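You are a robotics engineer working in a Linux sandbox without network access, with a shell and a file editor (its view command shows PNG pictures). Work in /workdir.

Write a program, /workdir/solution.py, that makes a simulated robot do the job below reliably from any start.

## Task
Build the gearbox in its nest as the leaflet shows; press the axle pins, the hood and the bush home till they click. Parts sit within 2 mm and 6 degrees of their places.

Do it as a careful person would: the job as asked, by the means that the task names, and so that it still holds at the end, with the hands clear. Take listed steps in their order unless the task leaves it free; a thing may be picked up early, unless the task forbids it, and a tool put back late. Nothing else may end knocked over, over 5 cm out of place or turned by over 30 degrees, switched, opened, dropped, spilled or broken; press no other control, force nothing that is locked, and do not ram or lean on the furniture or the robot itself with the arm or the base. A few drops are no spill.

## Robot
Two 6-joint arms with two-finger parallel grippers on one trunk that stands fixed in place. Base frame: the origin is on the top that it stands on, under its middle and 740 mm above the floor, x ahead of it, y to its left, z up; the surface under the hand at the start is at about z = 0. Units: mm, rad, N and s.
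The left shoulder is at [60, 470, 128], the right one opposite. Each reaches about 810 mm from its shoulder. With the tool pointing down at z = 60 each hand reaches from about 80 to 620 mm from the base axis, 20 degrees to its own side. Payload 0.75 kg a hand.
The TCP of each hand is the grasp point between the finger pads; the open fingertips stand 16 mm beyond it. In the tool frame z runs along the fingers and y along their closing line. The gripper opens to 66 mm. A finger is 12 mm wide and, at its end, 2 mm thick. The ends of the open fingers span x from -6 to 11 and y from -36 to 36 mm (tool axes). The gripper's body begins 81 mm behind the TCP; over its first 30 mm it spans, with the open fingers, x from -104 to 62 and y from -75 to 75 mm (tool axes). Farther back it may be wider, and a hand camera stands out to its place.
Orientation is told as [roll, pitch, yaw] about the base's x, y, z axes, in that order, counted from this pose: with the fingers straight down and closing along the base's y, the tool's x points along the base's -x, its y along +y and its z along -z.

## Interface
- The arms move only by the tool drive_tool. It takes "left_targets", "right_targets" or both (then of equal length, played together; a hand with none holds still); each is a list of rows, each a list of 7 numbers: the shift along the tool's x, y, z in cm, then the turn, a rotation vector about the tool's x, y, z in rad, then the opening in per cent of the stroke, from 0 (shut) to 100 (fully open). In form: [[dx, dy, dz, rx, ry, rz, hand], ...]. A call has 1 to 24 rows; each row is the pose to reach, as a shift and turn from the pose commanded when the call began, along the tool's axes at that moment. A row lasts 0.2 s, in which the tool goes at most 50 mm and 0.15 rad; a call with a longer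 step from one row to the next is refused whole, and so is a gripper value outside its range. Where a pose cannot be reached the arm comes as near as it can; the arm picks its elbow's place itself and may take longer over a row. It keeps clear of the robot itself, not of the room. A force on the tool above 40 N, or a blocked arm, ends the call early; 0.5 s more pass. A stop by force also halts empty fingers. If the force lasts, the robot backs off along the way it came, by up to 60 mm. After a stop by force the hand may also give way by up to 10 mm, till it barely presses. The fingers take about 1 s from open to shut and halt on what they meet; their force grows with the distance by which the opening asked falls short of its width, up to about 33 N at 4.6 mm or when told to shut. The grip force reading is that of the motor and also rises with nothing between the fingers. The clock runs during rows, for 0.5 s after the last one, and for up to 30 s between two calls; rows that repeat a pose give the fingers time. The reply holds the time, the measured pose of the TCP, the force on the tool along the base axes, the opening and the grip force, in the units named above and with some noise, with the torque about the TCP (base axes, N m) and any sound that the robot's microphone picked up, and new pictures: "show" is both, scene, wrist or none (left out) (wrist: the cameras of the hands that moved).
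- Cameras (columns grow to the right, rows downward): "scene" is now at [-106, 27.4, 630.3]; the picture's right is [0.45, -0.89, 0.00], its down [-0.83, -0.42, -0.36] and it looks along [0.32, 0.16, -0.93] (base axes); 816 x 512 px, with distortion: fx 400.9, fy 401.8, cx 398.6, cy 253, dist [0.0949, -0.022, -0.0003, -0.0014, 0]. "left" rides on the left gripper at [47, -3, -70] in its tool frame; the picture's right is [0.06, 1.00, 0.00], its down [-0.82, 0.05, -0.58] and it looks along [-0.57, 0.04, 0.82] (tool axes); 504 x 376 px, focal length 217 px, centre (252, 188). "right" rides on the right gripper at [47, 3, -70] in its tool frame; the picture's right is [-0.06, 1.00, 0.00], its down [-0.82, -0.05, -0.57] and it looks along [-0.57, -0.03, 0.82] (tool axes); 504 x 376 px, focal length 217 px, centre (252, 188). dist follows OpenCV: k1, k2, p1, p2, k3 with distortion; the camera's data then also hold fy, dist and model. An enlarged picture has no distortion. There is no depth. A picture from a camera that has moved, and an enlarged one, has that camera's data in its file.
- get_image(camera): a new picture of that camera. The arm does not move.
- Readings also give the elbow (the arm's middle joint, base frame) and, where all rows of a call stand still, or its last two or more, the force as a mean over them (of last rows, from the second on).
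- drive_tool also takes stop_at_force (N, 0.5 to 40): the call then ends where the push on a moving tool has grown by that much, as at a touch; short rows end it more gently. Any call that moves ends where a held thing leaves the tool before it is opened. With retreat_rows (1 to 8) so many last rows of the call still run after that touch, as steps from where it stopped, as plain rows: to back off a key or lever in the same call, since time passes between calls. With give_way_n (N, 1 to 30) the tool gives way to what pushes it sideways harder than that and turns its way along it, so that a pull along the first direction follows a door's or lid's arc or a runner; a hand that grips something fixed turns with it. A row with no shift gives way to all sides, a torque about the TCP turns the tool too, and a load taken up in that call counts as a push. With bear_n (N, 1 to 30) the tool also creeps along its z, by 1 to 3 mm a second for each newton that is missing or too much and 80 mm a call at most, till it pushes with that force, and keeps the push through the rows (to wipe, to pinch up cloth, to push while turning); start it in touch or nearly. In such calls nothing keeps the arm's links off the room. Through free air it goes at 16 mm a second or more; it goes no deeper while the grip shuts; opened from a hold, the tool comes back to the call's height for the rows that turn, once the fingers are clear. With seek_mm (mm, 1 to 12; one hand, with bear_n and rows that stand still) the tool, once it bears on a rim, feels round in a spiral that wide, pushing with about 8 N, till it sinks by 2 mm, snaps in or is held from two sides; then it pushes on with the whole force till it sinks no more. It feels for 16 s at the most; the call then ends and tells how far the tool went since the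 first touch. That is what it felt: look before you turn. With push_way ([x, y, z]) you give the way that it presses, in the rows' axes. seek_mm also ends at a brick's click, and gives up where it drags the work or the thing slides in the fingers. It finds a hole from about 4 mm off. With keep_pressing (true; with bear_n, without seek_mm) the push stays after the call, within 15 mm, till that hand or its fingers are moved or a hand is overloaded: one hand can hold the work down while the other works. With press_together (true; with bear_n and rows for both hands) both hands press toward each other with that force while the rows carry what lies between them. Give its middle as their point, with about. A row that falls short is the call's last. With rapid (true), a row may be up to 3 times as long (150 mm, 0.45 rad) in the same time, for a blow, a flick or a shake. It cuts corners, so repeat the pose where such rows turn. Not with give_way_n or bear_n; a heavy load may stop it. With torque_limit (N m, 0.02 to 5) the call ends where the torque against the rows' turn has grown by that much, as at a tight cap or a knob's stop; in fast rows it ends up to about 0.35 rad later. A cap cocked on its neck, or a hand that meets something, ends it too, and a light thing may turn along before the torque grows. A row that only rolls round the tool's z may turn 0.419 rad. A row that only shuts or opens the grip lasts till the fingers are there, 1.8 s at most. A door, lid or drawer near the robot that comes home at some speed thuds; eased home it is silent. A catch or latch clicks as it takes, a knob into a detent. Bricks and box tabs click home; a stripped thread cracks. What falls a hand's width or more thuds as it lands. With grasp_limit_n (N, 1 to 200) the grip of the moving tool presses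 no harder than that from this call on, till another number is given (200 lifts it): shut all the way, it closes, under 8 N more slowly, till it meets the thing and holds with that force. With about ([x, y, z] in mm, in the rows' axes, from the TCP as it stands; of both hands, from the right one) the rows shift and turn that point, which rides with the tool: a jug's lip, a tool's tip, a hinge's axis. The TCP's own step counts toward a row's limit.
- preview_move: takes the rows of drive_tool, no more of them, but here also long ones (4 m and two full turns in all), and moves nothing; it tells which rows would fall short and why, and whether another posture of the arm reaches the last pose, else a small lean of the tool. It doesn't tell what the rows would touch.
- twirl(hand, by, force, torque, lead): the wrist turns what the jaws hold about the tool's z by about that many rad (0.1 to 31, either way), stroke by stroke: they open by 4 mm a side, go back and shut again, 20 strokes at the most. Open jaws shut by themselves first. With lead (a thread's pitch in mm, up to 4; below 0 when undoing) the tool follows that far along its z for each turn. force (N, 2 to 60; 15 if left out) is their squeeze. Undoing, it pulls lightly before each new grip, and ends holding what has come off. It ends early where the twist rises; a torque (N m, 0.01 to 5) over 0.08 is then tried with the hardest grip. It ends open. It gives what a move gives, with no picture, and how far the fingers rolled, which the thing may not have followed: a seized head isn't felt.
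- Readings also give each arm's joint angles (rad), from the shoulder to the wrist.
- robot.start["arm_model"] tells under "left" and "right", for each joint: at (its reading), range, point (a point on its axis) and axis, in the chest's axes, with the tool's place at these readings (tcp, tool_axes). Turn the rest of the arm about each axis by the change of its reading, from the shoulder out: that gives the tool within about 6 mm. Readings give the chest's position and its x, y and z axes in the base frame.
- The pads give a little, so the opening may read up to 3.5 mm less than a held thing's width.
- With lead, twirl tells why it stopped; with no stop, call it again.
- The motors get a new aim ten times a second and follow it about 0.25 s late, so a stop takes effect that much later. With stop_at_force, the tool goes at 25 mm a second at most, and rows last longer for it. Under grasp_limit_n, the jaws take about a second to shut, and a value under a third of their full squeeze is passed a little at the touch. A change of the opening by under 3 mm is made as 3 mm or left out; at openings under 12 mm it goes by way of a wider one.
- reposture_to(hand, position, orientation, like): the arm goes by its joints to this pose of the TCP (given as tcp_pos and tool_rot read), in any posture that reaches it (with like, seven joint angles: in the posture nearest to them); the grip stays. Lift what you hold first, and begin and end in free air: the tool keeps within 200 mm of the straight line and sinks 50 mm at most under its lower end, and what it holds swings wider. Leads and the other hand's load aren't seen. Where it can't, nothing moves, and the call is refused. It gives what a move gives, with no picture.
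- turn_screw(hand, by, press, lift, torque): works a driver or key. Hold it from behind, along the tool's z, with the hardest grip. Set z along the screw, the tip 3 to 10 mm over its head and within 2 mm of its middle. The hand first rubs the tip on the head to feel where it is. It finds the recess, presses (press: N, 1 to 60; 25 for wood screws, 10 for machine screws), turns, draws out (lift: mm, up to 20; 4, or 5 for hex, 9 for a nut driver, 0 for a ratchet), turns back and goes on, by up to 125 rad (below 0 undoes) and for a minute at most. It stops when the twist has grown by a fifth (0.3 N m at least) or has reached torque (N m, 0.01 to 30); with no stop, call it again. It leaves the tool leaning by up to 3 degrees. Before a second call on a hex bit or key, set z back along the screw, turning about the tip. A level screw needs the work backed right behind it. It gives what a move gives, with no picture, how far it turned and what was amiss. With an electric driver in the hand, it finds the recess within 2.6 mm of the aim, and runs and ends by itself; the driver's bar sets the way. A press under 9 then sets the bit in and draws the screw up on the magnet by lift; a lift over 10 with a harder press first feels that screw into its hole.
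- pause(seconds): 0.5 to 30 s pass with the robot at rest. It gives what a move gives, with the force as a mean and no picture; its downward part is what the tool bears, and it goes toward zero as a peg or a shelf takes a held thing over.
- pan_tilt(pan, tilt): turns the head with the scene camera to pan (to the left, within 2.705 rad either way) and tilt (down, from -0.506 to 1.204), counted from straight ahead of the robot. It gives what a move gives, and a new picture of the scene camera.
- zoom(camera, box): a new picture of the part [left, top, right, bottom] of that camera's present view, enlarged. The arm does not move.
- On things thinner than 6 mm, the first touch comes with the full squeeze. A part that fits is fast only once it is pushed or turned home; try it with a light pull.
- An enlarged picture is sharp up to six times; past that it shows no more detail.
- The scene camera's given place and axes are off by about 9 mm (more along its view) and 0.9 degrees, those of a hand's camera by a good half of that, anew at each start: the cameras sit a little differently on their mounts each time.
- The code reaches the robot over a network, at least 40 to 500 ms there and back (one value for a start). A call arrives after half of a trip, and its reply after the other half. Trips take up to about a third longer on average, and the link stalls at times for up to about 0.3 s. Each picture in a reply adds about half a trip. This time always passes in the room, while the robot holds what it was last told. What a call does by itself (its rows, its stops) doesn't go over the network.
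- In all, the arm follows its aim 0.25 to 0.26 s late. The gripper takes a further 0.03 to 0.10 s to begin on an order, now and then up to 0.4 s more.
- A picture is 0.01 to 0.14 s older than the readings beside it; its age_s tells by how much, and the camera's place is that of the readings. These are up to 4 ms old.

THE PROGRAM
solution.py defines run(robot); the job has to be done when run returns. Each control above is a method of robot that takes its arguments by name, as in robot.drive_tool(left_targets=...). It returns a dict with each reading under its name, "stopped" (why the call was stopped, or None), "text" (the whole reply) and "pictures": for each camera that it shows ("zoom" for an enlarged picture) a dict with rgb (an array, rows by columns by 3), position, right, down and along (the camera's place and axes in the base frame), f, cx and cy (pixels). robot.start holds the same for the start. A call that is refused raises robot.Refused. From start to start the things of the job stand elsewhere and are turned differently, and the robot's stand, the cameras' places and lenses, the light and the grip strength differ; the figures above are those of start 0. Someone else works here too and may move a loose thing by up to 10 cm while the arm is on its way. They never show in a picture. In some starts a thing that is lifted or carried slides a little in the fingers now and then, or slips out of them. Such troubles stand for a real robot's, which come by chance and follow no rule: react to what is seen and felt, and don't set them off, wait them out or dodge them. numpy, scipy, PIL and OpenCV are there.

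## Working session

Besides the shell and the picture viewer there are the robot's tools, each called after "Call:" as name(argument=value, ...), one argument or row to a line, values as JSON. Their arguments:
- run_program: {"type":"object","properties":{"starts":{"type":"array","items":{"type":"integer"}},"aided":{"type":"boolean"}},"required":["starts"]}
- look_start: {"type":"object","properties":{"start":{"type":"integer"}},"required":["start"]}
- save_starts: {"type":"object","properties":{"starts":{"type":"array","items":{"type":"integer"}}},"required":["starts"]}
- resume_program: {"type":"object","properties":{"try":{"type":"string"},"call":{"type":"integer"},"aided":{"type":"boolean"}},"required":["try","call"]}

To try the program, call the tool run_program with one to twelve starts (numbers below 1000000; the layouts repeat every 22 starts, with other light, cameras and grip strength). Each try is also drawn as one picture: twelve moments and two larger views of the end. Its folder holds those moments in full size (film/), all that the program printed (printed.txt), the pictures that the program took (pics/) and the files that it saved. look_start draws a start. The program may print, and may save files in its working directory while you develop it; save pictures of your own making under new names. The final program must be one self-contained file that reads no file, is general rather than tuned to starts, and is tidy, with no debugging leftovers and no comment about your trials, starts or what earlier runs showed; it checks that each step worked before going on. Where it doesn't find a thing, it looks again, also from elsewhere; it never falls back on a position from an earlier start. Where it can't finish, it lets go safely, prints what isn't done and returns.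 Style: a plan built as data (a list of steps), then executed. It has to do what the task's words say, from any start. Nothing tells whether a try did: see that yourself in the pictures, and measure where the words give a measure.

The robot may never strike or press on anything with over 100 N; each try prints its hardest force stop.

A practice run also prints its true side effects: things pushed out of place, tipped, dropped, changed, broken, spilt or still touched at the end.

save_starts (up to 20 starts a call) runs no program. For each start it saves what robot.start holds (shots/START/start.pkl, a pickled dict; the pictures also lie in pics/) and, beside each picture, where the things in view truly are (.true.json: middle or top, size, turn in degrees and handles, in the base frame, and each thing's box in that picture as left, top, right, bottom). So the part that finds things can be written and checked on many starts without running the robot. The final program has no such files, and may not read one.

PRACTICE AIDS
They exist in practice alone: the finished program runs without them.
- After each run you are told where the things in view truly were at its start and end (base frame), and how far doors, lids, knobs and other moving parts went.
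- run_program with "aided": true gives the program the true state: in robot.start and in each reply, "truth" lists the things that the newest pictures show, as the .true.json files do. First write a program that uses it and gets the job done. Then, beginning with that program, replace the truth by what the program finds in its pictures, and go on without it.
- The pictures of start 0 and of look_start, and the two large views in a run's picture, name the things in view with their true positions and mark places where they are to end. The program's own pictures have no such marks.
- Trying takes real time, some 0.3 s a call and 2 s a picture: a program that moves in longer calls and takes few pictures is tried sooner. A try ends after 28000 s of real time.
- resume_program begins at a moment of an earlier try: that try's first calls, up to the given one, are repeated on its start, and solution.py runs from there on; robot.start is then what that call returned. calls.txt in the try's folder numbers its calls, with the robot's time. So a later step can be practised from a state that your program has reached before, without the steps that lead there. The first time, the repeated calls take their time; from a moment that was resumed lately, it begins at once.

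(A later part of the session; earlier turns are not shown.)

```bash
cd /workdir && cat src/f_parts.py src/g_room.py src/h_grasp.py
```

```text
# ---------------------------------------------------------------- the parts and their seats


class Part:
    """A part, how it is held and where it goes; poses of seats are in the housing's frame.

    hold is the height of the fingertips on the part and width the opening that it gives. symmetry is how many
    turns of the part look alike (0 for a plain round one). Heights over the seat: at gates the part passes
    something loosely, at entry it meets its fit, and below catch it is surely in it. on names what it rests on.
    """

    def __init__(self, name, shape, seat, hold, width, symmetry, entry, catch, gates=(), click=False, on=None, rest=3.0, lean=0.63):
        self.name, self.shape, self.seat, self.hold, self.width = name, shape, pose(seat), hold, width
        self.symmetry, self.entry, self.catch, self.gates = symmetry, entry, catch, gates
        self.click, self.on, self.rest, self.lean = click, on, rest, lean
        self.round, self.gear = symmetry not in (1, 2), symmetry > 2
        self.pin = name.startswith("pin")
        self.long = shape.radius > 50
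        self.opening = min(STROKE, width + 13)
        self.span = min(90, 2 * shape.radius + 22)
        self.pose = self.fell = None
        self.felt = np.inf
        self.placed = self.clicked = self.seated = False

    def turns(self):
        """The turns about its axis that leave the part as it is."""
        count = 24 if self.round else self.symmetry
        return [flat_pose(0, 0, 0, 2 * math.pi * k / count) for k in range(count)]

    def holds(self):
        """Poses of the grip on the part, each with how awkward it is."""
        out = []
        for shift in (0, -7, 7, -25, 25, -42, 42) if self.long else (0,):
            height = max(self.hold, 4.8) if abs(shift) > 7 else self.hold
            for pitch in np.arange(-3, 4) * 0.21:
                for yaw in (0,) if self.round else (0, math.pi / self.symmetry):
                    if abs(pitch) <= self.lean + 0.01:
                        grip = pitched(downward((shift, 0, height + 4.5 * abs(math.sin(pitch))), yaw), pitch)
                        out.append((grip, 1.5 * abs(pitch / self.lean) + abs(shift) / 15 + 1.5 * (abs(shift) > 7)))
        return out

    def top(self, pinched):
        """The part as fingertips meet it that press on its top, or pinch it just below."""
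        top = copy.copy(self)
        top.hold, top.lean = self.shape.high[2] - pinched, 0.42
        top.opening = self.opening - 4 if pinched else 0.0 if self.pin else min(self.width - 6.5, 40)
        if self.name == "housing":
            top.hold, top.opening = RIM + 1.8, self.width - 8
        return top

    def outline(self):
        """Points that bound the part."""
        return box_points(*zip(self.shape.low, self.shape.high), (7 if self.long else 2, 3, 2))


def make_parts():
    parts = [
        Part("housing", housing_shape(), (0, 0, 0), 2.5, 57.8, 1, 5.9, 2.6),
        Part("motor", motor_shape(), (*POCKET, FLOOR), 7.5, 20.0, 1, 5.6, 2.5),
        Part("driver board", driver_shape(), np.mean(STUDS, 0), 6.0, 12.1, 2, 5.1, 2.5),
        Part("output gear", output_gear_shape(), OUTPUT, 9.0, 14.0, 36, 8.4, 4.5),
        Part("hood", hood_shape(), (0, 0, RIM), 8.0, 58.0, 1, 2.0, 3.2, (14.8,), click=True),
        Part("bush", bush_shape(), (*OUTPUT[:2], RIM + HOOD_HEIGHT - 2.5), 4.5, 25.0, 0, 13.1, 3.5, click=True, on="hood", lean=0.42),
    ]
    gears = [("white gear", 26, WHITE), ("yellow gear", 28, YELLOW), ("red gear", 30, RED)]
    for k, ((x, y, z), (name, teeth, colour)) in enumerate(zip(AXLES, gears)):
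        pin, depth, free = "pin %d" % (k + 1), z - FLOOR, FLOOR + 24 - z
        parts.append(Part(pin, PIN, (x, y, FLOOR), 15.5, 4.0, 0, depth, 0.75 * depth - 0.5, click=True, lean=0.42))
        parts.append(Part(name, gear_shape(teeth, colour), (x, y, z), 4.8, 13.0, teeth, free, free - 3.5, on=pin, rest=13.0, lean=0.42))
    return {part.name: part for part in parts}


# ---------------------------------------------------------------- room to move

CRUISE = 58.0


def box_points(xs, ys, zs, counts):
    return np.stack(np.meshgrid(*(np.linspace(*ends, n) for ends, n in zip((xs, ys, zs), counts))), -1).reshape(-1, 3)


GRIPPER = np.vstack([
    box_points((-33, 28), (-75, 75), (-115, -97), (3, 7, 2)),
    box_points((30, 59), (-12, 12), (-112, -95), (2, 2, 2)),
    box_points((-106, -60), (-24, 24), (-160, -125), (2, 3, 2)),
    box_points((-25, 25), (-30, 30), (-215, -140), (2, 2, 3)),
])


def finger_points(opening, heights, across):
    return np.array([(x, side * (opening / 2 + min(1.6 + 0.46 * h, 24)), -h) for h in heights for side in (1, -1)
                     for x in np.linspace(-min(5 + 0.343 * h, 28), min(5 + 0.25 * h, 26), across)])


def placed(poses, points):
    """The points carried by each of the poses."""
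    poses = np.asarray(poses)
    return points @ poses[:, :3, :3].transpose(0, 2, 1) + poses[:, None, :3, 3]


def from_column(points, centre, radius, height):
    out, up = np.linalg.norm(points[..., :2] - centre, axis=-1) - radius, points[..., 2] - height
    return np.hypot(np.maximum(out, 0), np.maximum(up, 0)) + np.minimum(np.maximum(out, up), 0)


def facing(grip):
    """The way that a hand's camera looks over the top."""
    return math.atan2(-grip[0, 1], grip[1, 1])


def bearing(hand, place):
    return math.atan2(place[1] - hand.base[1], place[0] - hand.base[0])


def twist(hand, grip):
    """How far the hand is turned from facing away from its shoulder."""
    return wrap(facing(grip) - bearing(hand, grip[:3, 3]))


def between(hand, start, goal, place, share):
    """A grip at a place, with so much of the turn from start to goal done the way that the wrist allows."""
    leans = [downward((0, 0, 0), facing(t))[:3, :3].T @ t[:3, :3] for t in (start, goal)]
    yaw = bearing(hand, place) + twist(hand, start) * (1 - share) + twist(hand, goal) * share
    return downward(place, yaw) @ pose(rot=leans[0] @ turn(share * turn_of(leans[0].T @ leans[1])))


class Room:
    """The large things that a hand must keep clear of."""

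    def __init__(self):
        self.leaflet = None

    def distance(self, points):
        x, y, z = np.moveaxis(points, -1, 0)
        gaps = [from_column(points, 0, 51, 52), from_column(points, 0, 33, 102), x + 330]
        gaps.append(np.hypot(x + MAST_LEAN * np.maximum(z - 100, 0), y) * 0.95 - 20)
        for base in ((60, 470), (60, -470)):
            gaps += [from_column(points, base, 112, 88), from_column(points, base, 45, 260)]
        if self.leaflet is not None:
            x, y, z = np.moveaxis(carry(inv(self.leaflet), points), -1, 0)
            gaps.append(np.max([x * math.sin(LEAFLET_SLOPE) + z * math.cos(LEAFLET_SLOPE), np.abs(y) - 210, z - 265], 0) - 6)
        return np.min(gaps, 0)

    def clearance(self, grips, opening, load=np.zeros((0, 3)), floor=32.0):
        """For each pose of the grip, the least distance of the hand and its load from the room."""
        body = placed(grips, GRIPPER)
        rest = placed(grips, np.vstack([finger_points(opening, range(0, 81, 16), 3), load]))
        return np.min([self.distance(body).min(1), body[..., 2].min(1) - floor, self.distance(rest).min(1)], 0)

    def route(self, hand, start, goal, opening, load):
        """Poses from start to goal, by the shortest way round the room's things."""
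        ends = self.clearance([start, goal], opening, load)
        a, b = start[:3, 3], goal[:3, 3]
        corners = [np.r_[x, y * hand.sign, (a[2] + b[2]) / 2] for x in range(-60, 300, 50) for y in range(-40, 320, 50)]
        ways = [((a + b) / 2, 0.5)] + [(corner, share) for corner in corners for share in (0.5, 0.0, 1.0)]
        ways.sort(key=lambda way: round(norm(way[0] - a) + norm(way[0] - b) + 40 * abs(way[1] - 0.5)))
        swing = abs(twist(hand, goal) - twist(hand, start))
        best, least = None, np.inf
        for via, share in ways:
            path = []
            for p, q, s, t in ((a, via, 0.0, share), (via, b, share, 1.0)):
                count = int(max(norm(q - p) / 30, swing * (t - s) / 0.15)) + 1
                path += [between(hand, start, goal, p + (q - p) * k / count, s + (t - s) * k / count) for k in range(1, count + 1)]
            wanted = np.minimum(20, np.min([end - 1 + 0.08 * np.linalg.norm(np.array(path)[:, :3, 3] - p, axis=1) for end, p in zip(ends, (a, b))], 0))
            clear = self.clearance(path, opening, load)
            short = (wanted - clear).max()
            if short <= 0:
                return path
            if short < least and clear.min() > min(3, ends.min() - 1):
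                best, least = path, short
        if best is None:
            raise Setback("the %s hand has no clear way there" % hand.side)
        return best


# ---------------------------------------------------------------- choosing how to take a part

LEANS = np.arange(-7, 6) * 0.17
BULK = np.vstack([
    box_points((-33, 28), (-75, 75), (-115, -97), (5, 13, 2)),
    box_points((30, 59), (-12, 12), (-112, -95), (4, 3, 2)),
    box_points((-106, -60), (-24, 24), (-160, -125), (5, 5, 3)),
])


class Grasp:
    """How a hand takes a part, and the pose of the grip, seat, that puts it where it is to go.

    In the part's frame, pick is the grip's pose round the part as it lies, hold the one that the shut jaws
    will give, and way leads from there into the open.
    """

    def __init__(self, hand, hold, pick, way, width, opening, seat, cost):
        self.hand, self.hold, self.pick, self.way = hand, hold, pick, way
        self.width, self.opening, self.seat, self.cost = width, opening, seat, cost
        self.upright = unit(way)[2] > 0.999


def cruising(grip, load=np.zeros((0, 3))):
    """The grip raised till it and its load pass over everything on the top."""
    return raised(grip, max(0.0, CRUISE - min([grip[2, 3], *carry(grip, load)[:, 2]])))


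def crowding(grips, opening, clutter):
    """A cost for fingertips that come near to the top or to other things."""
    tips = placed(grips, np.vstack([finger_points(o, (2.5, 4.5, 7, 10, 14, 18, 23), 6) for o in (opening, opening - 4)]))
    near = np.minimum(clutter.query(tips, distance_upper_bound=4)[0], tips[..., 2] - 1).min(1)
    return np.square(np.maximum(3.5 - near, 0))


def stooping(grips, opening, clutter):
    """The same for the rest of a hand that leans far over."""
    points = placed(grips, np.vstack([finger_points(opening, range(30, 91, 6), 6), BULK]))
    near = np.minimum(clutter.query(points, distance_upper_bound=12)[0], points[..., 2] - 2).min(1)
    return np.where(near > 5, np.square(np.maximum(12 - near, 0) / 3), np.inf)


def jaw_span(points, slack):
    """Where the two pads, made larger by slack, meet points given in the grip frame."""
    x, y, depth = points.T
    between = (depth < slack) & (x < 5 - 0.19 * depth + slack) & (x > 0.343 * depth - 5 - slack)
    y, toe = y[between], 0.1 * np.minimum(depth[between], 0)
    return np.array([(y - toe).min(initial=99), (y + toe).max(initial=-99)])


def pinches(part, clutter):
    """Grips round a part however it lies, as (pose, width, cost): the best for each way that the fingers may point."""
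    centre = carry(part.pose, part.shape.middle)
    cloud, out = carry(part.pose, part.shape.cloud()) - centre, []
    axes = np.c_[circle(1), np.zeros(24)] if part.round else np.vstack([np.eye(3), -np.eye(3)])
    for closing in axes @ part.pose[:3, :3].T:
        side = unit(np.cross(UP, closing))
        for lean in LEANS if abs(closing[2]) < (0.14 if part.round else 0.45) else []:
            rot, found = np.c_[side, closing, np.cross(side, closing)] @ turn((0, lean, 0)), []
            points = cloud @ rot
            for tip in lattice(np.eye(3)[[0, 2]], (9, 9), (3, 1.5)):
                core, least, most = (jaw_span(points - tip, slack) for slack in (-3, -1.5, 1.5))
                width = most[1] - most[0]
                if np.abs(most - least).sum() < 1.2 and 3 < width < STROKE - 7:
                    grip = pose(centre + rot @ (tip + [0, most.mean(), 0]), rot)
                    found.append((grip, width, norm(tip) / 5 + min(np.abs(most - core).sum(), 3) + 3 * crowding([grip], width + 9, clutter)[0]))
            out += sorted(found, key=lambda pinch: pinch[2])[:1]
    return out


class Planner:
    def __init__(self, robot, hands, room):
        self.robot, self.hands, self.room = robot, hands, room

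    def strain(self, hand, grips, opening, floor=32.0):
        """How awkward each pose of the grip is for the arm; infinite where there is no room for it."""
        grips = np.array(grips)
        clear = np.min([self.room.clearance(grips + pose(height * UP) - np.eye(4), opening, floor=floor) for height in (0, 25, 55)], 0)
        reach = np.linalg.norm(placed(grips, np.array([[0, 0, -200.0]]))[:, 0, :2] - hand.base, axis=1)
        twists = np.abs([twist(hand, grip) for grip in grips])
        cost = np.square(np.maximum(20 - clear, 0) / 5) + np.square(np.maximum(reach - 500, 0) / 25)
        cost += np.square(np.arccos(-np.maximum(grips[:, 2, 2], -1)) / 0.4) + 0.3 * twists ** 2 + (twists / 2.6) ** 8
        return np.where((clear > 2) & (reach < 600) & (twists < 2.95), cost, np.inf)

    def reaches(self, hand, grip, opening):
        """Whether the arm gets to a pose and a little way round it."""
        try:
            way = self.room.route(hand, cruising(hand.grip), cruising(grip), opening, np.zeros((0, 3)))
            way += [raised(cruising(grip), 20)] + [nudged(grip, np.r_[x, y, 0, 0, 0, 0.02 * x]) for x, y in ((0, 0), (3, 0), (0, 3), (-3, 0), (0, -3))]
            path = hand.angles_along(way, 0.06)
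            if min(q[WRIST] for q in path) < 0.55:
                return False
            path = path[:-7:len(path) // 17 + 1] + path[-7:]
            return "fall short" not in self.robot.preview_move(**hand.rows_for(path, opening))["text"]
        except (Setback, self.robot.Refused):
            return False

    def easiest(self, options, where, most=30):
        """The grasp of least cost that the arm reaches, on a thing in this pose."""
        verdicts = {}
        for grasp in sorted((option for option in options if np.isfinite(option.cost)), key=lambda option: option.cost)[:most]:
            for grip in [where @ grasp.pick] + [grasp.seat] * (grasp.seat is not None):
                key = (grasp.hand.side, grip.round(2).tobytes())
                if key not in verdicts:
                    verdicts[key] = self.reaches(grasp.hand, grip, grasp.opening)
                if not verdicts[key]:
                    break
            else:
                return grasp
        return None

    def choose(self, part, clutter, seat=None, hands=None):
        """The easiest grasp of a part among the clutter; with a seat, one that also serves to put it there."""
        options, turns = [], part.turns()
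        way = (min(part.shape.high[2] - part.hold, 10) + 4) * UP
        rolls = (0,) if part.round or part.long else (0, -0.17, 0.17, -0.3, 0.3)
        for hold, cost in part.holds():
            picks = [(t @ hold, t @ hold @ pose(rot=turn((roll, 0, 0)))) for t in turns for roll in rolls]
            takes = [part.pose @ pick for _, pick in picks]
            puts = [None] if seat is None else [seat @ t @ hold for t in turns]
            near_take = 1.5 * crowding(takes, part.opening, clutter) + np.tile(np.square(np.array(rolls) / 0.13), len(turns))
            near_put = 0 if seat is None else (1.5 if part.round else 0.2) * crowding(puts, part.width + 5, clutter)
            for hand in hands or self.hands:
                taking = near_take + self.strain(hand, takes, part.opening)
                putting = np.zeros(1) if seat is None else near_put + self.strain(hand, puts, part.width + 5)
                options += [Grasp(hand, *picks[i], way, part.width, part.opening, puts[j], cost + taking[i] + putting[j])
                            for i in np.argsort(taking)[:3] for j in np.argsort(putting)[:3]]
        return self.easiest(options, part.pose)

    def upending(self, part, clutter, place):
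        """The grasp that sets a fallen part down at a place as near to upright as a hand can turn it."""
        turnings, options = [], []
        for grip, width, cost in pinches(part, clutter):
            hold, cost = inv(part.pose) @ grip, cost + stooping([grip], width + 9, clutter)[0]
            for lean in LEANS if np.isfinite(cost) else []:
                put = pitched(downward((0, 0, 0), 0), lean)
                where = put @ inv(hold)
                rest = -carry(where, part.shape.cloud())[:, 2].min()
                height = max(rest, 2 + 5 * abs(math.sin(lean)), 11 - carry(put, BULK)[:, 2].min())
                fault = np.interp(tilt_of(where), (0.2, 0.7, math.pi), (0, 3, 76)) + 0.15 * (height - rest)
                fault += (carry(where, part.shape.middle)[2] + rest) / 5
                turnings.append((hold, width, raised(put, height), cost + fault))
        for hold, width, put, cost in sorted(turnings, key=lambda turning: turning[3])[:80]:
            grips = np.array([part.pose @ hold] + [flat_pose(*place, yaw) @ put for yaw in np.arange(12) * math.pi / 6])
            near, way = stooping(grips[1:], width + 9, clutter), -min(part.shape.radius + 6, 26) * hold[:3, 2]
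            for hand in self.hands:
                outward = grips[:, :2, 2] * unit(grips[:, :2, 3] - hand.base)
                strain = self.strain(hand, grips, width + 9, -20) + 8 * np.square(outward.sum(1))
                putting = near + strain[0] + 0.3 * strain[1:]
                options += [Grasp(hand, hold, hold, way, width, width + 9, grips[1 + j], cost + putting[j]) for j in np.argsort(putting)[:3]]
        return self.easiest(options, part.pose, 200)

    def vantage(self, place):
        """A hand, and a pose of its grip from which its camera overlooks a place."""
        options = []
        for hand in self.hands:
            for back in (10, 50, 90):
                grips = [downward((*place[:2], CRUISE + 10), yaw) @ pose((back, 0, 0)) for yaw in np.arange(12) * math.pi / 6]
                options += [Grasp(hand, grip, grip, UP, 0, STROKE, None, cost + back / 20) for grip, cost in zip(grips, self.strain(hand, grips, STROKE))]
        return self.easiest(options, np.eye(4))
```

```bash
cd /workdir && cat src/c_search.py src/e_head.py
```

```text
# ---------------------------------------------------------------- finding shapes by their colours

TABLE = np.array([80.0, 143.0, 110.0])
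SHEEN = {BRASS: 1.0, STEEL: 0.55}


def balance(view):
    """The gains that undo a camera's brightness and colour cast, from the green top in its picture."""
    pixels = view.rgb[::4, ::4].reshape(-1, 3).astype(float)
    green = (pixels[:, 1] > 1.3 * pixels[:, 0]) & (pixels[:, 1] > 1.1 * pixels[:, 2]) & (pixels[:, 1] > 60)
    return TABLE / np.median(pixels[green], 0) if green.mean() > 0.03 else None


def agreement(view, colour, shade, hue):
    """How well each pixel agrees with a colour, from 0 to 1; shade and hue are the tolerances."""
    ratio = np.log((view.rgb * view.gain + 15) / (np.array(colour) + 15)).astype(np.float32)
    bright = ratio.mean(2)
    return np.exp(-0.5 * (np.square(bright / shade) + np.square((ratio - bright[..., None]) / hue).sum(2)))


def likeness(view, colour, blur, known=False):
    """The blurred agreement with a colour, where the picture does not show the bare top nor, unless wanted, a known thing."""
    key = tuple(colour)
    if "bare" not in view.memo:
        view.memo["bare"] = agreement(view, TABLE, 0.3, 0.12)
    if key not in view.memo:
        view.memo[key] = agreement(view, colour, SHEEN.get(key, 0.4), 0.2) * (1 - view.memo["bare"])
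    if (key, blur, known) not in view.memo:
        view.memo[key, blur, known] = cv2.GaussianBlur(view.memo[key] * (1 if known else 1 - view.known), (0, 0), blur)
    return view.memo[key, blur, known]


def discount(view, things):
    """Notes the pixels that show the strong colours which known things have there; returns the view."""
    for shape, where in things:
        wide = 2 * int(4 * view.f / norm(where[:3, 3] - view.frame[:3, 3])) + 1
        for colour in np.unique(shape.colours[np.ptp(shape.colours, axis=1) > 40], axis=0):
            mask = cv2.dilate(view.mask(carry(where, shape.quads[(shape.colours == colour).all(1)])), np.ones((wide, wide), np.uint8))
            view.known = np.maximum(view.known, mask * np.minimum(1.5 * agreement(view, colour, 0.7, 0.25), 1))
    return view


def changes(view, before):
    """A copy of a picture in which all counts as known that an earlier one from the same place shows as well."""
    now, then = (np.log(cv2.blur(v.rgb, (3, 3)) * v.gain + 30).astype(np.float32) for v in (view, before))
    apart = np.min([np.abs(now - np.roll(then, shift, (0, 1))).max(2) for shift in lattice(np.eye(2), (2, 2), (2, 2)).astype(int)], 0)
    out = copy.copy(view)
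    out.known, out.memo = np.exp(-np.square(np.square(apart / 0.12))), {}
    return out


def swatches(shape, sight=UP):
    """The shape seen from a direction, as (colour, points, weight) with the main colour first; and points just beside it."""
    key = tuple(np.round(4 * sight))
    if key not in shape.swatches:
        sight, step = unit(np.array(key)), shape.radius / 30
        places = lattice(np.linalg.svd(sight[None])[2][1:], (shape.radius + 8,) * 2, (step, step)) + shape.middle
        eye = shape.middle + 3000 * sight
        share, face = shape.hits(eye, places)
        points = (eye + (places - eye) * np.minimum(share, 1)[:, None])[face >= 0]
        colours, kind, area = np.unique(shape.colours[face[face >= 0]], axis=0, return_inverse=True, return_counts=True)
        weights = np.sqrt(area) * (area > 0.03 * area.sum())
        weights /= weights.sum()
        mixed = np.random.RandomState(0).permutation
        groups = [(colours[k], mixed(points[kind.ravel() == k])[:int(10 + 60 * weights[k])], weights[k]) for k in np.argsort(-area)]
        apart = cKDTree(places[face >= 0]).query(places)[0]
        shape.swatches[key] = [group for group in groups if group[2]], mixed(places[(apart > 3) & (apart < 6)])[:40]
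    return shape.swatches[key]


def colour_match(shape, where, view, shifts=np.zeros((1, 3)), slack=0.5, sight=None):
    """How well the picture has the shape's colours, for a pose moved by each of the shifts."""

    def found(colour, points, known=False):
        cells, shown = view.cells(carry(where, points)[None] + shifts[:, None])
        shown &= ~view.hidden[cells]
        return (likeness(view, colour, slack, known)[cells] * shown).sum(1) / (0.9 * shown.sum(1) + 0.1 * len(points))

    groups, beside = swatches(shape, unit(carry(inv(where), view.frame[:3, 3]) - shape.middle) if sight is None else sight)
    score = np.prod([(found(colour, points) + 0.03) ** weight for colour, points, weight in groups], 0)
    return score * (1 - 0.9 * found(groups[0][0], beside, True))


def search(shape, symmetry, view, places, step, keep=5):
    """Poses among the places, at any yaw, where the picture has the shape's colours; the best first."""
    pixels, depth = view.project(places + shape.middle[2] * UP)
    shown = view.inside(pixels) & (depth > 20)
    if not shown.any():
        return []
    scale = view.f / np.median(depth[shown])
    places, box = places[shown], (int(shape.radius * scale * 1.6) + 1,) * 2
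    for colour, _, weight in swatches(shape)[0]:
        places = places[view.lookup(cv2.blur(likeness(view, colour, 0.5), box), places + shape.middle[2] * UP) > 0.05 * weight ** 2]
    places = places[view.clear(places + shape.high[2] * UP)] if len(places) else places
    if len(places) == 0:
        return []
    turns = int(math.pi * shape.radius / step / symmetry) + 1 if symmetry in (1, 2) else 1
    yaws = np.arange(turns) * 2 * math.pi / max(symmetry, 1) / turns
    slack = round(max(0.5, 0.4 * step * scale), 1)
    scores = np.array([colour_match(shape, flat_pose(0, 0, 0, yaw), view, places, slack, UP) for yaw in yaws])
    found, score = [], scores.max(0)
    while len(found) < keep and score.max() > 0.05:
        k = int(np.argmax(score))
        found.append(Fit(flat_pose(*places[k], yaws[np.argmax(scores[:, k])]), float(score[k])))
        score[np.linalg.norm(places - places[k], axis=1) < 0.8 * shape.radius] = -1
    return found


def phases(symmetry, count):
    """Turns that try out the places of a gear's teeth."""
    return np.arange(count) * 2 * math.pi / count / symmetry if symmetry > 2 else np.zeros(1)


def judged(shape, fit, view):
    """The fit with a score for both edges and colours."""
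    out = Fit(fit.pose, fit.score * fit.count / (fit.count + 5) * math.sqrt(colour_match(shape, fit.pose, view)[0]), fit.count)
    out.edges = fit.score  #dev
    return out


def identify(shape, symmetry, view, places, keep=6):
    """The likeliest pose of the shape among the places, which lie no farther apart than its search step."""
    fits, step = [], search_step(shape)
    for rough in search(shape, symmetry, view, places, step, keep):
        near = view.around(carry(rough.pose, shape.middle), 2 * shape.radius + 8 * step)
        scale = view.f / norm(rough.pose[:3, 3] - view.frame[:3, 3])
        if symmetry in (1, 2):
            yaws = [flip * math.pi + k * step / shape.radius for k in range(-2, 3) for flip in range(3 - symmetry)]
        else:
            yaws = phases(symmetry, 3)
        starts = [rough.pose @ flat_pose(0, 0, 0, yaw) for yaw in yaws]
        shifts = lattice(np.eye(3)[:2], (2 * step, 2 * step), (step / 3, step / 3))
        for start in sweep(shape, starts, shifts, near, max(2, 0.4 * step * scale)) + starts * (symmetry > 2):
            fits.append(judged(shape, refine(shape, start, [near], spread(9, 9, 6, 0.1, 0.1, 0.2), 0.8 * step, most=250), near))
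    view.memo.clear()
    return best_of(fits)


def search_step(shape):
    return max(2.0, shape.radius / 12)


def spot(shape, starts, view, reach, prior, keep=4):
    """Fits of the shape to a near view, from the best of the starts, each moved about by up to reach mm."""
    scale = view.f / norm(starts[0][:3, 3] - view.frame[:3, 3])
    slack = min(5.0, max(2.0, reach * scale / 8))
    shifts = lattice(np.eye(3)[:2], (reach, reach), (0.6 * slack / scale,) * 2)
    return [refine(shape, start, [view], prior, max(2, 2 * slack / scale)) for start in sweep(shape, starts, shifts, view, slack, keep)]


def levelled(t):
    return flat_pose(*t[:3, 3], yaw_of(t))


def spot_loose(shape, symmetry, guess, view, reach):
    """Fits of a loose thing near a rough pose, whether it lies level or leans on something; the best first."""
    yaws = np.arange(-2, 3) * 2.0 / shape.radius if symmetry in (1, 2) else phases(symmetry, 3)
    middle, lean, prior = carry(guess, shape.middle), min(0.33, 9 / shape.radius), spread(20, 20, 6, 0.1, 0.1, 0.2)
    level = [flat_pose(*middle[:2], z + shape.middle[2], yaw_of(guess)) for z in (1, 7, 13)]
    leaning = [pose(middle, guess[:3, :3])] + [nudged(level[1], np.r_[0, 0, 0, x, y, 0]) for x, y in circle(lean, sides=6)]
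    fits, shifts = [], lattice(np.eye(3)[:2], (reach, reach), (0.7, 0.7))
    for group in (level, leaning):
        fits += spot(shape, [t @ pose(-shape.middle) @ flat_pose(0, 0, 0, yaw) for t in group for yaw in yaws], view, reach, prior)
    for start in (t @ pose(-shape.middle) for t in level + leaning if symmetry not in (1, 2)):
        shift = shifts[np.argmax(colour_match(shape, start, view, shifts, 1.5))]
        fits.append(refine_round(shape, symmetry, nudged(start, np.r_[shift, 0, 0, 0]), [view], prior, 1.5))
    return sorted((judged(shape, fit, view) for fit in fits), key=lambda fit: -fit.score)


def attitudes(shape, symmetry, step):
    """Turns, about step mm apart at the shape's ends, for all the ways that it may have fallen."""
    angle, out = min(step / shape.radius, step / 16), []
    yaws = np.arange(0, 2 * math.pi / symmetry, angle) if symmetry in (1, 2) else [0]
    for tilt in np.linspace(0, math.pi, round(math.pi / angle) + 1):
        out += [turn((x, y, 0)) @ turn((0, 0, yaw)) for x, y in circle(tilt, sides=round(2 * math.pi * math.sin(tilt) / angle) + 1) for yaw in yaws]
    return [pose(rot=rot) @ pose(-shape.middle) for rot in out]


def colour_table(shape, turns, view, places, step):
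    """The colour match for each of the turns with the shape's middle at each of the places."""
    line = view.frame[:3, 3] - places.mean(0)
    slack = round(max(0.5, 0.3 * step * view.f / norm(line)), 1)
    return np.array([colour_match(shape, t, view, places, slack, unit(line) @ t[:3, :3]) for t in turns])


def patches(shape, symmetry, view, places, keep):
    """Those of the places where the picture looks most like the shape, whichever way up it lies."""
    box = (int(0.6 * shape.radius * view.f / view.frame[2, 3]) + 1,) * 2
    colours = {tuple(swatches(shape, sight)[0][0][0]) for sight in (UP, -UP, np.eye(3)[1])}
    places = places[np.max([view.lookup(cv2.blur(likeness(view, colour, 0.5), box), places) for colour in colours], 0) > 0.12]
    places = places[view.clear(places)] if len(places) else places
    score, found = colour_table(shape, attitudes(shape, symmetry, 11), view, places, shape.radius / 4).max(0) if len(places) else [0], []
    while len(found) < keep and max(score) > 0.1:
        found.append(places[np.argmax(score)])
        score[np.linalg.norm(places - found[-1], axis=1) < shape.radius] = 0
    return found


def spot_fallen(shape, symmetry, place, views):
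    """The best fit of a shape that lies any way up with its middle near a place."""
    view, step = views[-1], max(1.2, shape.radius / 10)
    axes, turns = sight_axes(view, place), attitudes(shape, symmetry, 6)
    places, shifts = place + lattice(axes[:2], (8 * step,) * 2, (step, step)), lattice(axes[:2], (4, 4), (0.5, 0.5))
    table, prior = colour_table(shape, turns, view, places, step), spread(6, 6, 8, 0.25, 0.25, 0.25)
    ranks, found = np.argsort(-table.max(1)), []
    bands = np.digitize([tilt_of(turns[k]) for k in ranks], (0.1, 0.8, 1.57, 2.35, 3.0))
    for band in np.unique(bands):
        starts = [pose(places[np.argmax(table[k])]) @ turns[k] for k in ranks[bands == band][:8]]
        starts += sweep(shape, [nudged(start, np.r_[depth * axes[2], 0, 0, 0]) for start in starts for depth in (0, 8)], shifts, view, 4)
        fit = best_of(judged(shape, refine(shape, start, [view], prior, 3, most=200), view) for start in starts)
        for depth in (-5, 0, 5):
            start = nudged(fit.pose, np.r_[depth * axes[2], 0, 0, 0])
            fit = best_of([fit, judged(shape, refine_round(shape, symmetry, start, views, prior, 2), view)])
        sunk = max(0.0, -carry(fit.pose, shape.cloud())[:, 2].min() - 3)
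        found.append(Fit(fit.pose, fit.score * (plainness(shape, fit.pose, view) / 0.85) ** 2 / (1 + sunk / 15)))
    note("      bands", [(round(np.degrees(tilt_of(f.pose))), round(float(f.score), 2)) for f in found])  #dev
    return best_of(found)


def refine_about(shape, start, views, prior, reach, others):
    """As refine, but where enough shows, also from beside the start, since edges that run side by side mislead."""
    fits = [refine(shape, start, views, prior, reach, others)]
    if fits[0].count > 200:
        fits += [refine(shape, start @ pose((x, y, 0)), views, prior, reach, others, start) for x, y in circle(reach, sides=5)]
    return max(fits, key=lambda fit: fit.score - 0.008 * norm(gap(fit.pose, start)[:3]) ** 2)


def refine_round(shape, symmetry, start, views, prior, reach=1.5, others=()):
    """As refine, but also tries out the places of a gear's teeth."""
    return best_of(refine(shape, start @ flat_pose(0, 0, 0, yaw), views, prior, reach, others) for yaw in phases(symmetry, 4))


# ---------------------------------------------------------------- the head

AREA = np.array([(-280.0, -450.0), (430.0, 450.0)])
HEAD_TILT, DETAIL = 1.204, 1.6


def lens(view):
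    """The matrix from directions in the base frame to a view's pixels."""
    return np.array([[view.f, 0, view.cx - 0.5], [0, view.f, view.cy - 0.5], [0, 0, 1]]) @ view.frame[:3, :3].T


def table_places(step, z):
    places = lattice(np.eye(3)[:2], (AREA[1] - AREA[0]) / 2 - 25, (step, step))
    return places + [*AREA.mean(0), z]


class Head:
    def __init__(self, robot):
        self.robot = robot
        self.slants, self.first = {}, {}
        self.covers = [(MAST, np.eye(4))]

    def overview(self, pan):
        """A picture of the top as if taken straight down, put together from enlarged pictures."""
        whole = View(self.robot.pan_tilt(pan=pan, tilt=HEAD_TILT)["pictures"]["scene"])
        eye, gain = whole.frame[:3, 3], balance(whole)
        rows, columns = (int(n) for n in (AREA[1] - AREA[0]) * DETAIL)
        cy, cx = (AREA[1] - eye[:2]) * DETAIL
        canvas = np.tile((TABLE / gain).astype(np.uint8), (rows, columns, 1))
        top = View(dict(rgb=canvas, f=eye[2] * DETAIL, cx=cx, cy=cy, position=eye, right=(0, -1, 0), down=(-1, 0, 0), along=(0, 0, -1)))
        size, pixels = np.array([whole.width, whole.height]), whole.project(table_places(30, 0))[0]
        for corner in lattice(np.eye(2), (1, 1), (1, 1)) * 0.32 + 0.32:
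            low, high = corner * size, (corner + 0.36) * size
            if ((pixels > low) & (pixels < high)).all(1).sum() > 3:
                tile = View(self.robot.zoom(camera="scene", box=[int(v) for v in np.r_[low, high]])["pictures"]["zoom"])
                warp = lens(top) @ np.linalg.inv(lens(tile))
                cv2.warpPerspective(tile.rgb, warp, (columns, rows), top.rgb, borderMode=cv2.BORDER_TRANSPARENT)
        top.pan, top.camera, top.gain, top.covers = pan, whole.frame, gain, self.covers
        if self.slants:
            top.frame = top.camera @ self.slants[min(self.slants, key=lambda p: abs(p - pan))] @ inv(top.camera) @ top.read
        self.first.setdefault(pan, top)
        note_view(top)  #dev
        return top

    def align(self, view, seen, true):
        """Learns how the camera sits on its mount from a level thing whose true pose is known."""
        fix = levelled(true) @ inv(levelled(seen))
        self.slants[view.pan] = inv(view.camera) @ fix @ view.camera
        view.frame = fix @ view.read


def find_leaflet(views):
    """Where the leaflet stands: the place with the most paper inside its outline and the most bare top outside it."""
    foot = [(0, y, 3, 1, 0, 0) for y in np.linspace(-200, 200, 24)]
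    sides = [(-z / math.tan(LEAFLET_SLOPE), s * 210, z, 0, s, 0) for z in np.linspace(10, 150, 12) for s in (1, -1)]
    rim = np.array(foot + sides)
    shifts = lattice(np.eye(3)[:2], (90, 330), (4, 5)) + [-110, 0, 0]
    maps = [(view, likeness(view, PAPER, 2), agreement(view, TABLE, 0.8, 0.15)) for view in views]
    fits = []
    for yaw in np.radians(np.arange(-12, 13, 1.5)):
        inner, outer = (carry(flat_pose(0, 0, 0, yaw), rim[:, :3] + d * rim[:, 3:])[None] + shifts[:, None] for d in (-4, 5))
        score = sum((view.lookup(paper, inner) * view.lookup(bare, outer)).mean(1) for view, paper, bare in maps)
        fits.append(Fit(flat_pose(*shifts[np.argmax(score)], yaw), score.max()))
    return best_of(fits)
```

```bash
cd /workdir && cat src/b_fit.py | sed -n 1,183p; cat exp/fallen.py
```

```text
# ---------------------------------------------------------------- fitting shapes to pictures


def edge_points(shape, where, view, pitch=5.0, others=(), most=500):
    """Points along the shape's edges that the view should show: (edge, share along it)."""
    eye = carry(inv(where), view.frame[:3, 3])
    sight = unit(eye - (shape.a + shape.b) / 2)
    f1, f2 = (sight * shape.n1).sum(1) > 0.02, (sight * shape.n2).sum(1) > 0.02
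    edges = np.flatnonzero((f1 ^ f2) | (shape.sharp & f1 & f2))
    (pa, da), (pb, db) = view.project(carry(where, shape.a[edges])), view.project(carry(where, shape.b[edges]))
    size = np.array([view.width, view.height])
    shown = (np.minimum(da, db) > 5) & (np.maximum(pa, pb) > 0).all(1) & (np.minimum(pa, pb) < size).all(1)
    edges, lengths = edges[shown], np.minimum(np.linalg.norm(pa - pb, axis=1)[shown], 3000.0)
    if len(edges) == 0:
        return edges, np.zeros(0)
    ends = np.cumsum(lengths)
    marks = np.arange(pitch / 2, ends[-1], pitch)
    k = np.searchsorted(ends, marks)
    edge, share = edges[k], 1 - (ends[k] - marks) / lengths[k]
    points = shape.a[edge] + share[:, None] * (shape.b[edge] - shape.a[edge])
    keep = np.flatnonzero(view.inside(view.project(carry(where, points))[0]))
    keep = keep[np.linspace(0, len(keep) - 1, min(len(keep), 2 * most)).astype(int)]
    keep = keep[view.clear(carry(where, points[keep]), [(shape, where)] + list(others))]
    keep = keep[np.linspace(0, len(keep) - 1, min(len(keep), most)).astype(int)]
    return edge[keep], share[keep]


class Probe:
    """Brightness and colour steps found across the expected edges of a shape in one view."""

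    def __init__(self, shape, where, view, reach, others=(), pitch=4.0, most=500):
        self.view = view
        self.edge, self.share = edge_points(shape, where, view, pitch, others, most)
        self.count = len(self.edge)
        if self.count == 0:
            return
        run = shape.b[self.edge] - shape.a[self.edge]
        self.points = shape.a[self.edge] + self.share[:, None] * run
        self.pixels = view.project(carry(where, self.points))[0]
        along = unit(view.project(carry(where, self.points + 0.05 * unit(run)))[0] - self.pixels)
        self.across = np.c_[-along[:, 1], along[:, 0]]
        step = max(1.0, reach / 16)
        offsets = np.arange(-int(reach / step) - 4, int(reach / step) + 5) * step
        side = np.arange(-2, 3) * (1.5 if view.f > 600 else 1.0) * step
        grid = (self.pixels[:, None, None] + offsets[None, :, None, None] * self.across[:, None, None]
                + side[None, None, :, None] * along[:, None, None])
        profile = view.sample(grid, 0 if step < 1.5 else round(step * 0.6, 1)).mean(2)
        slope = (profile[:, 3:-1] - profile[:, 1:-3]) * 0.3 + (profile[:, 4:] - profile[:, :-4]) * 0.1
        slope = np.sqrt(np.square(slope).mean(2))
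        level = cv2.blur(profile.mean(2), (5, 1))[:, 2:-2]
        left, mid, right = slope[:, :-2], slope[:, 1:-1], slope[:, 2:]
        floor = 0.5 + 0.012 * level[:, 1:-1] + 1.5 * np.percentile(slope, 25)
        weight = np.where((mid > left) & (mid >= right), 1 / (1 + (floor / np.maximum(mid, 1e-6)) ** 3), 0)
        offset = offsets[3:-3] + step * 0.5 * (left - right) / np.minimum(left - 2 * mid + right, -1e-6)
        best = np.argsort(-weight, 1)[:, :8]
        self.weight, self.offset = np.take_along_axis(weight, best, 1), np.take_along_axis(offset, best, 1)
        self.offset[self.weight == 0] = 1e3

    def match(self, where, sigma):
        """Weights, misses in pixels and their derivatives by a nudge of the pose."""
        view = self.view
        points = carry(where, self.points)
        pixels, depth = view.project(points)
        miss = self.offset - ((pixels - self.pixels) * self.across).sum(1)[:, None]
        like = self.weight * np.exp(-0.5 * np.square(miss / sigma))
        total = like.sum(1)
        mean = (like * miss).sum(1) / np.maximum(total, 1e-9)
        centred = (pixels + 0.5 - [view.cx, view.cy]) / view.f
        by_point = np.c_[self.across, -(self.across * centred).sum(1)] * (view.f / np.maximum(depth, 5))[:, None]
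        by_point = by_point @ view.frame[:3, :3].T
        return total / (total + 0.15), mean, np.c_[by_point, np.cross(points - where[:3, 3], by_point)], like.max(1)


class Fit:
    def __init__(self, where, score=0.0, count=0):
        self.pose, self.score, self.count = where, score, count


def best_of(fits):
    return max(fits, key=lambda fit: fit.score, default=Fit(np.eye(4)))


def refine(shape, start, views, prior, reach=3.0, others=(), anchor=None, most=500):
    """The pose near start that best lays the shape's edges on the views; reach is how far off they may be, in mm."""
    where, anchor = start, start if anchor is None else anchor
    scales = [v.f / max(norm(carry(start, shape.middle) - v.frame[:3, 3]), 40.0) for v in views]
    finest = [1.0 if v.f > 600 else 0.7 for v in views]
    width = reach / 2
    while True:
        last = all(width * s <= 1.3 * f for s, f in zip(scales, finest))
        probes = [Probe(shape, where, v, max(3 * width * s, 4), others, most=most) for v, s in zip(views, scales)]
        if sum(p.count for p in probes) < 8:
            return Fit(where)
        for shrink in (1.0, 1.0, 0.8, 0.8, 0.6, 0.6, 0.5):
            info, push, score = np.zeros((6, 6)), np.zeros(6), 0.0
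            for probe, scale, fine in zip(probes, scales, finest):
                if probe.count:
                    sigma = max(width * scale * shrink, fine)
                    weight, miss, jac, best = probe.match(where, sigma)
                    weight = weight / sigma ** 2 / max(2.0, probe.count / 60)
                    info += jac.T @ (jac * weight[:, None])
                    push += jac.T @ (weight * miss)
                    score += best.sum()
            where = nudged(where, np.linalg.solve(info + prior, push + prior @ gap(anchor, where)))
        if last:
            count = sum(p.count for p in probes)
            return Fit(where, score / count, count)
        width *= 0.42


def steps_in(image):
    """How surely each pixel lies on an edge, from 0 to 1, and the angle across that edge."""
    image = cv2.GaussianBlur(image, (0, 0), 0.9)
    gx, gy = cv2.Sobel(image, cv2.CV_32F, 1, 0, scale=0.125), cv2.Sobel(image, cv2.CV_32F, 0, 1, scale=0.125)
    xx, yy, xy = (gx * gx).mean(2), (gy * gy).mean(2), (gx * gy).mean(2)
    floor = 0.6 + 0.025 * image.mean(2) + 2 * np.percentile(np.sqrt(xx + yy), 25)
    return (xx + yy) / (xx + yy + floor ** 2), 0.5 * np.arctan2(2 * xy, xx - yy)


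def plainness(shape, where, view):
    """How free of edges the picture is where the shape has none, from 0 to 1."""
    if "steps" not in view.memo:
        view.memo["steps"] = steps_in(view.rgb.astype(np.float32))[0]
    edge, share = edge_points(shape, where, view, 3, most=1500)
    busy = view.mask(carry(where, shape.rough)) | view.hidden
    busy[view.cells(carry(where, shape.a[edge] + share[:, None] * (shape.b - shape.a)[edge]))[0]] = 1
    plain = view.mask(carry(where, shape.quads)) > cv2.dilate(busy, np.ones((9, 9), np.uint8))
    return 1 - (view.memo["steps"][plain].sum() + 100) / (plain.sum() + 300)


def edge_maps(view, slack):
    """For eight directions, how near each pixel is to an edge of that direction; with the maps' scale."""
    key = ("edges", round(slack))
    if key not in view.memo:
        scale = min(1.0, 3.0 / max(key[1], 1))
        image = cv2.resize(view.rgb.astype(np.float32), None, fx=max(scale, 0.5), fy=max(scale, 0.5), interpolation=cv2.INTER_AREA)
        strength, angle = steps_in(image)
        wide = max(1, round(key[1] * max(scale, 0.5)))
        kernel = cv2.getStructuringElement(cv2.MORPH_ELLIPSE, (2 * wide - 1, 2 * wide - 1))
        maps = [cv2.dilate(strength * np.cos(angle - k * math.pi / 8) ** 16, kernel) for k in range(8)]
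        maps = np.array([cv2.GaussianBlur(m, (0, 0), 0.6 * wide) for m in maps])
        maps -= 0.5 * maps.mean(0)
        view.memo[key] = (np.pad(maps, ((0, 0), (1, 1), (1, 1))), max(scale, 0.5))
    return view.memo[key]


def sweep(shape, starts, shifts, view, slack, keep=3):
    """The best few of all the poses in starts, each moved by each of the shifts; slack in pixels."""
    maps, scale = edge_maps(view, slack)
    found = []
    for start in starts:
        edge, share = edge_points(shape, start, view, most=160)
        if len(edge) < 8:
            continue
        run = (shape.b[edge] - shape.a[edge]) @ start[:3, :3].T
        points = carry(start, shape.a[edge]) + share[:, None] * run
        along = view.project(points + 0.05 * unit(run))[0] - view.project(points)[0]
        way = np.round(np.arctan2(along[:, 0], -along[:, 1]) * 8 / math.pi).astype(int) % 8
        pixels = (view.project(points[None] + shifts[:, None])[0] + 0.5) * scale + 1
        u = np.clip(pixels[..., 0], 0, maps.shape[2] - 1).astype(int)
        v = np.clip(pixels[..., 1], 0, maps.shape[1] - 1).astype(int)
        score = maps[way, v, u].mean(1)
        for _ in range(keep):
            k = int(np.argmax(score))
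            found.append((float(score[k]), nudged(start, np.r_[shifts[k], 0, 0, 0])))
            score[np.abs(pixels[:, ::20] - pixels[k, ::20]).max((1, 2)) < 2.5 * slack * scale] = -1
    found.sort(key=lambda item: -item[0])
    return [where for _, where in found[:keep]]


def lattice(axes, reaches, steps):
    """Shifts along the given axes, out to each reach in the given steps."""
    ticks = [np.arange(-round(r / s), round(r / s) + 1) * s for r, s in zip(reaches, steps)]
    return np.stack(np.meshgrid(*ticks), -1).reshape(-1, len(ticks)) @ np.asarray(axes, float)


def sight_axes(view, point):
    """Two axes across the line of sight to a point, and one along it."""
    along = unit(point - view.frame[:3, 3])
    right = unit(np.cross(view.frame[:3, 1], along))
    return np.array([right, np.cross(along, right), along])
from dev import *
import re
parts=make_parts()
if os.environ.get("V"): import dev; dev.note=print
def pname(t): return [n for n in parts if n.split()[0] in t and not (n=='motor' and 'driver' in t) and not (n=='output gear' and 'bush' in t)][0]
def cases():
    out=[('028_start104',218,219,'red gear',(122,49),None),('025_start90',140,141,'motor',(207,10),None),('028_start100',66,67,'output gear',(89,90),None),('032_start11',196,197,'bush',(228,-168),180)]
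    for d in sorted(glob.glob('runs/03[2-9]*')+glob.glob('runs/04*')):
        if os.path.exists(d+'/cases.pkl'):
            out+=[(d[5:],a,b,pname(t['name']),t['centre'][:2],t['tilt']) for t,a,b in pickle.load(open(d+'/cases.pkl','rb'))['cases']]
        F=pickle.load(open(d+'/fits.pkl','rb')); pend=[]; seen=[]
        for l in open(d+'/out.txt'):
            m=re.match(r'  inspect ([a-z 0-9]+?) \[ *([-\d.]+) +([-\d.]+).*pic (\d+)',l)
            if m: pend.append((m[1],float(m[2]),float(m[3]),int(m[4])))
            m=re.match(r'   TRUTH (.*) \[([-\d.]+), ([-\d.]+),.*tilt (\d+)',l)
            if m:
                for n,x,y,k in pend:
                    key=(n,round(float(m[2])/9),round(float(m[3])/9))
                    if math.hypot(x-float(m[2]),y-float(m[3]))<18 and key not in seen and pname(m[1])==n:
                        seen.append(key); out.append((d[5:],[f for f in F if f['tag']=='inspect' and f['views'][-1][0]==k][0]['views'][0][0],k,n,(x,y),int(m[4])))
                pend=[]
    return out
def known(d):
    nest=[f for f in pickle.load(open(d+'/fits.pkl','rb')) if f['tag']=='nest'][-1]['items'][0][1]
    return [(NEST,nest),(parts['housing'].shape,raised(nest,8))]
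if __name__=='__main__':
  ims=[]
  for k,(d,a,b,name,xy,tilt) in enumerate(cases()):
    if len(sys.argv)>1 and not any(w in name or w==str(k) for w in sys.argv[1:]) or 'pin' in name: continue
    d='runs/'+d; p=parts[name]; views=[discount(pic(d,n),known(d)) for n in (a,b)]; t0=time.time()
    places=np.r_[xy,12]+lattice(np.eye(3)[:2],(40,40),(p.shape.radius/4,)*2)
    found=patches(p.shape,p.symmetry,views[0],places,3); t1=time.time()
    f=spot_fallen(p.shape,p.symmetry,found[0],views)
    print(k,name,(np.array(found)[:,:2]-xy).round(0).tolist(),'fit',round(f.score,2),carry(f.pose,p.shape.middle).round(0),'tilt %.0f'%np.degrees(tilt_of(f.pose)),'true',tilt,'t %.1f %.1f'%(t1-t0,time.time()-t1),flush=True)
    im=overlay(views[1],[(p.shape,f.pose)],1,0.65,pitch=4); cv2.putText(im,str(k),(4,16),0,0.55,(255,0,255),2); ims.append(im)
  mont(ims[:9],'v/a.png',3)
```

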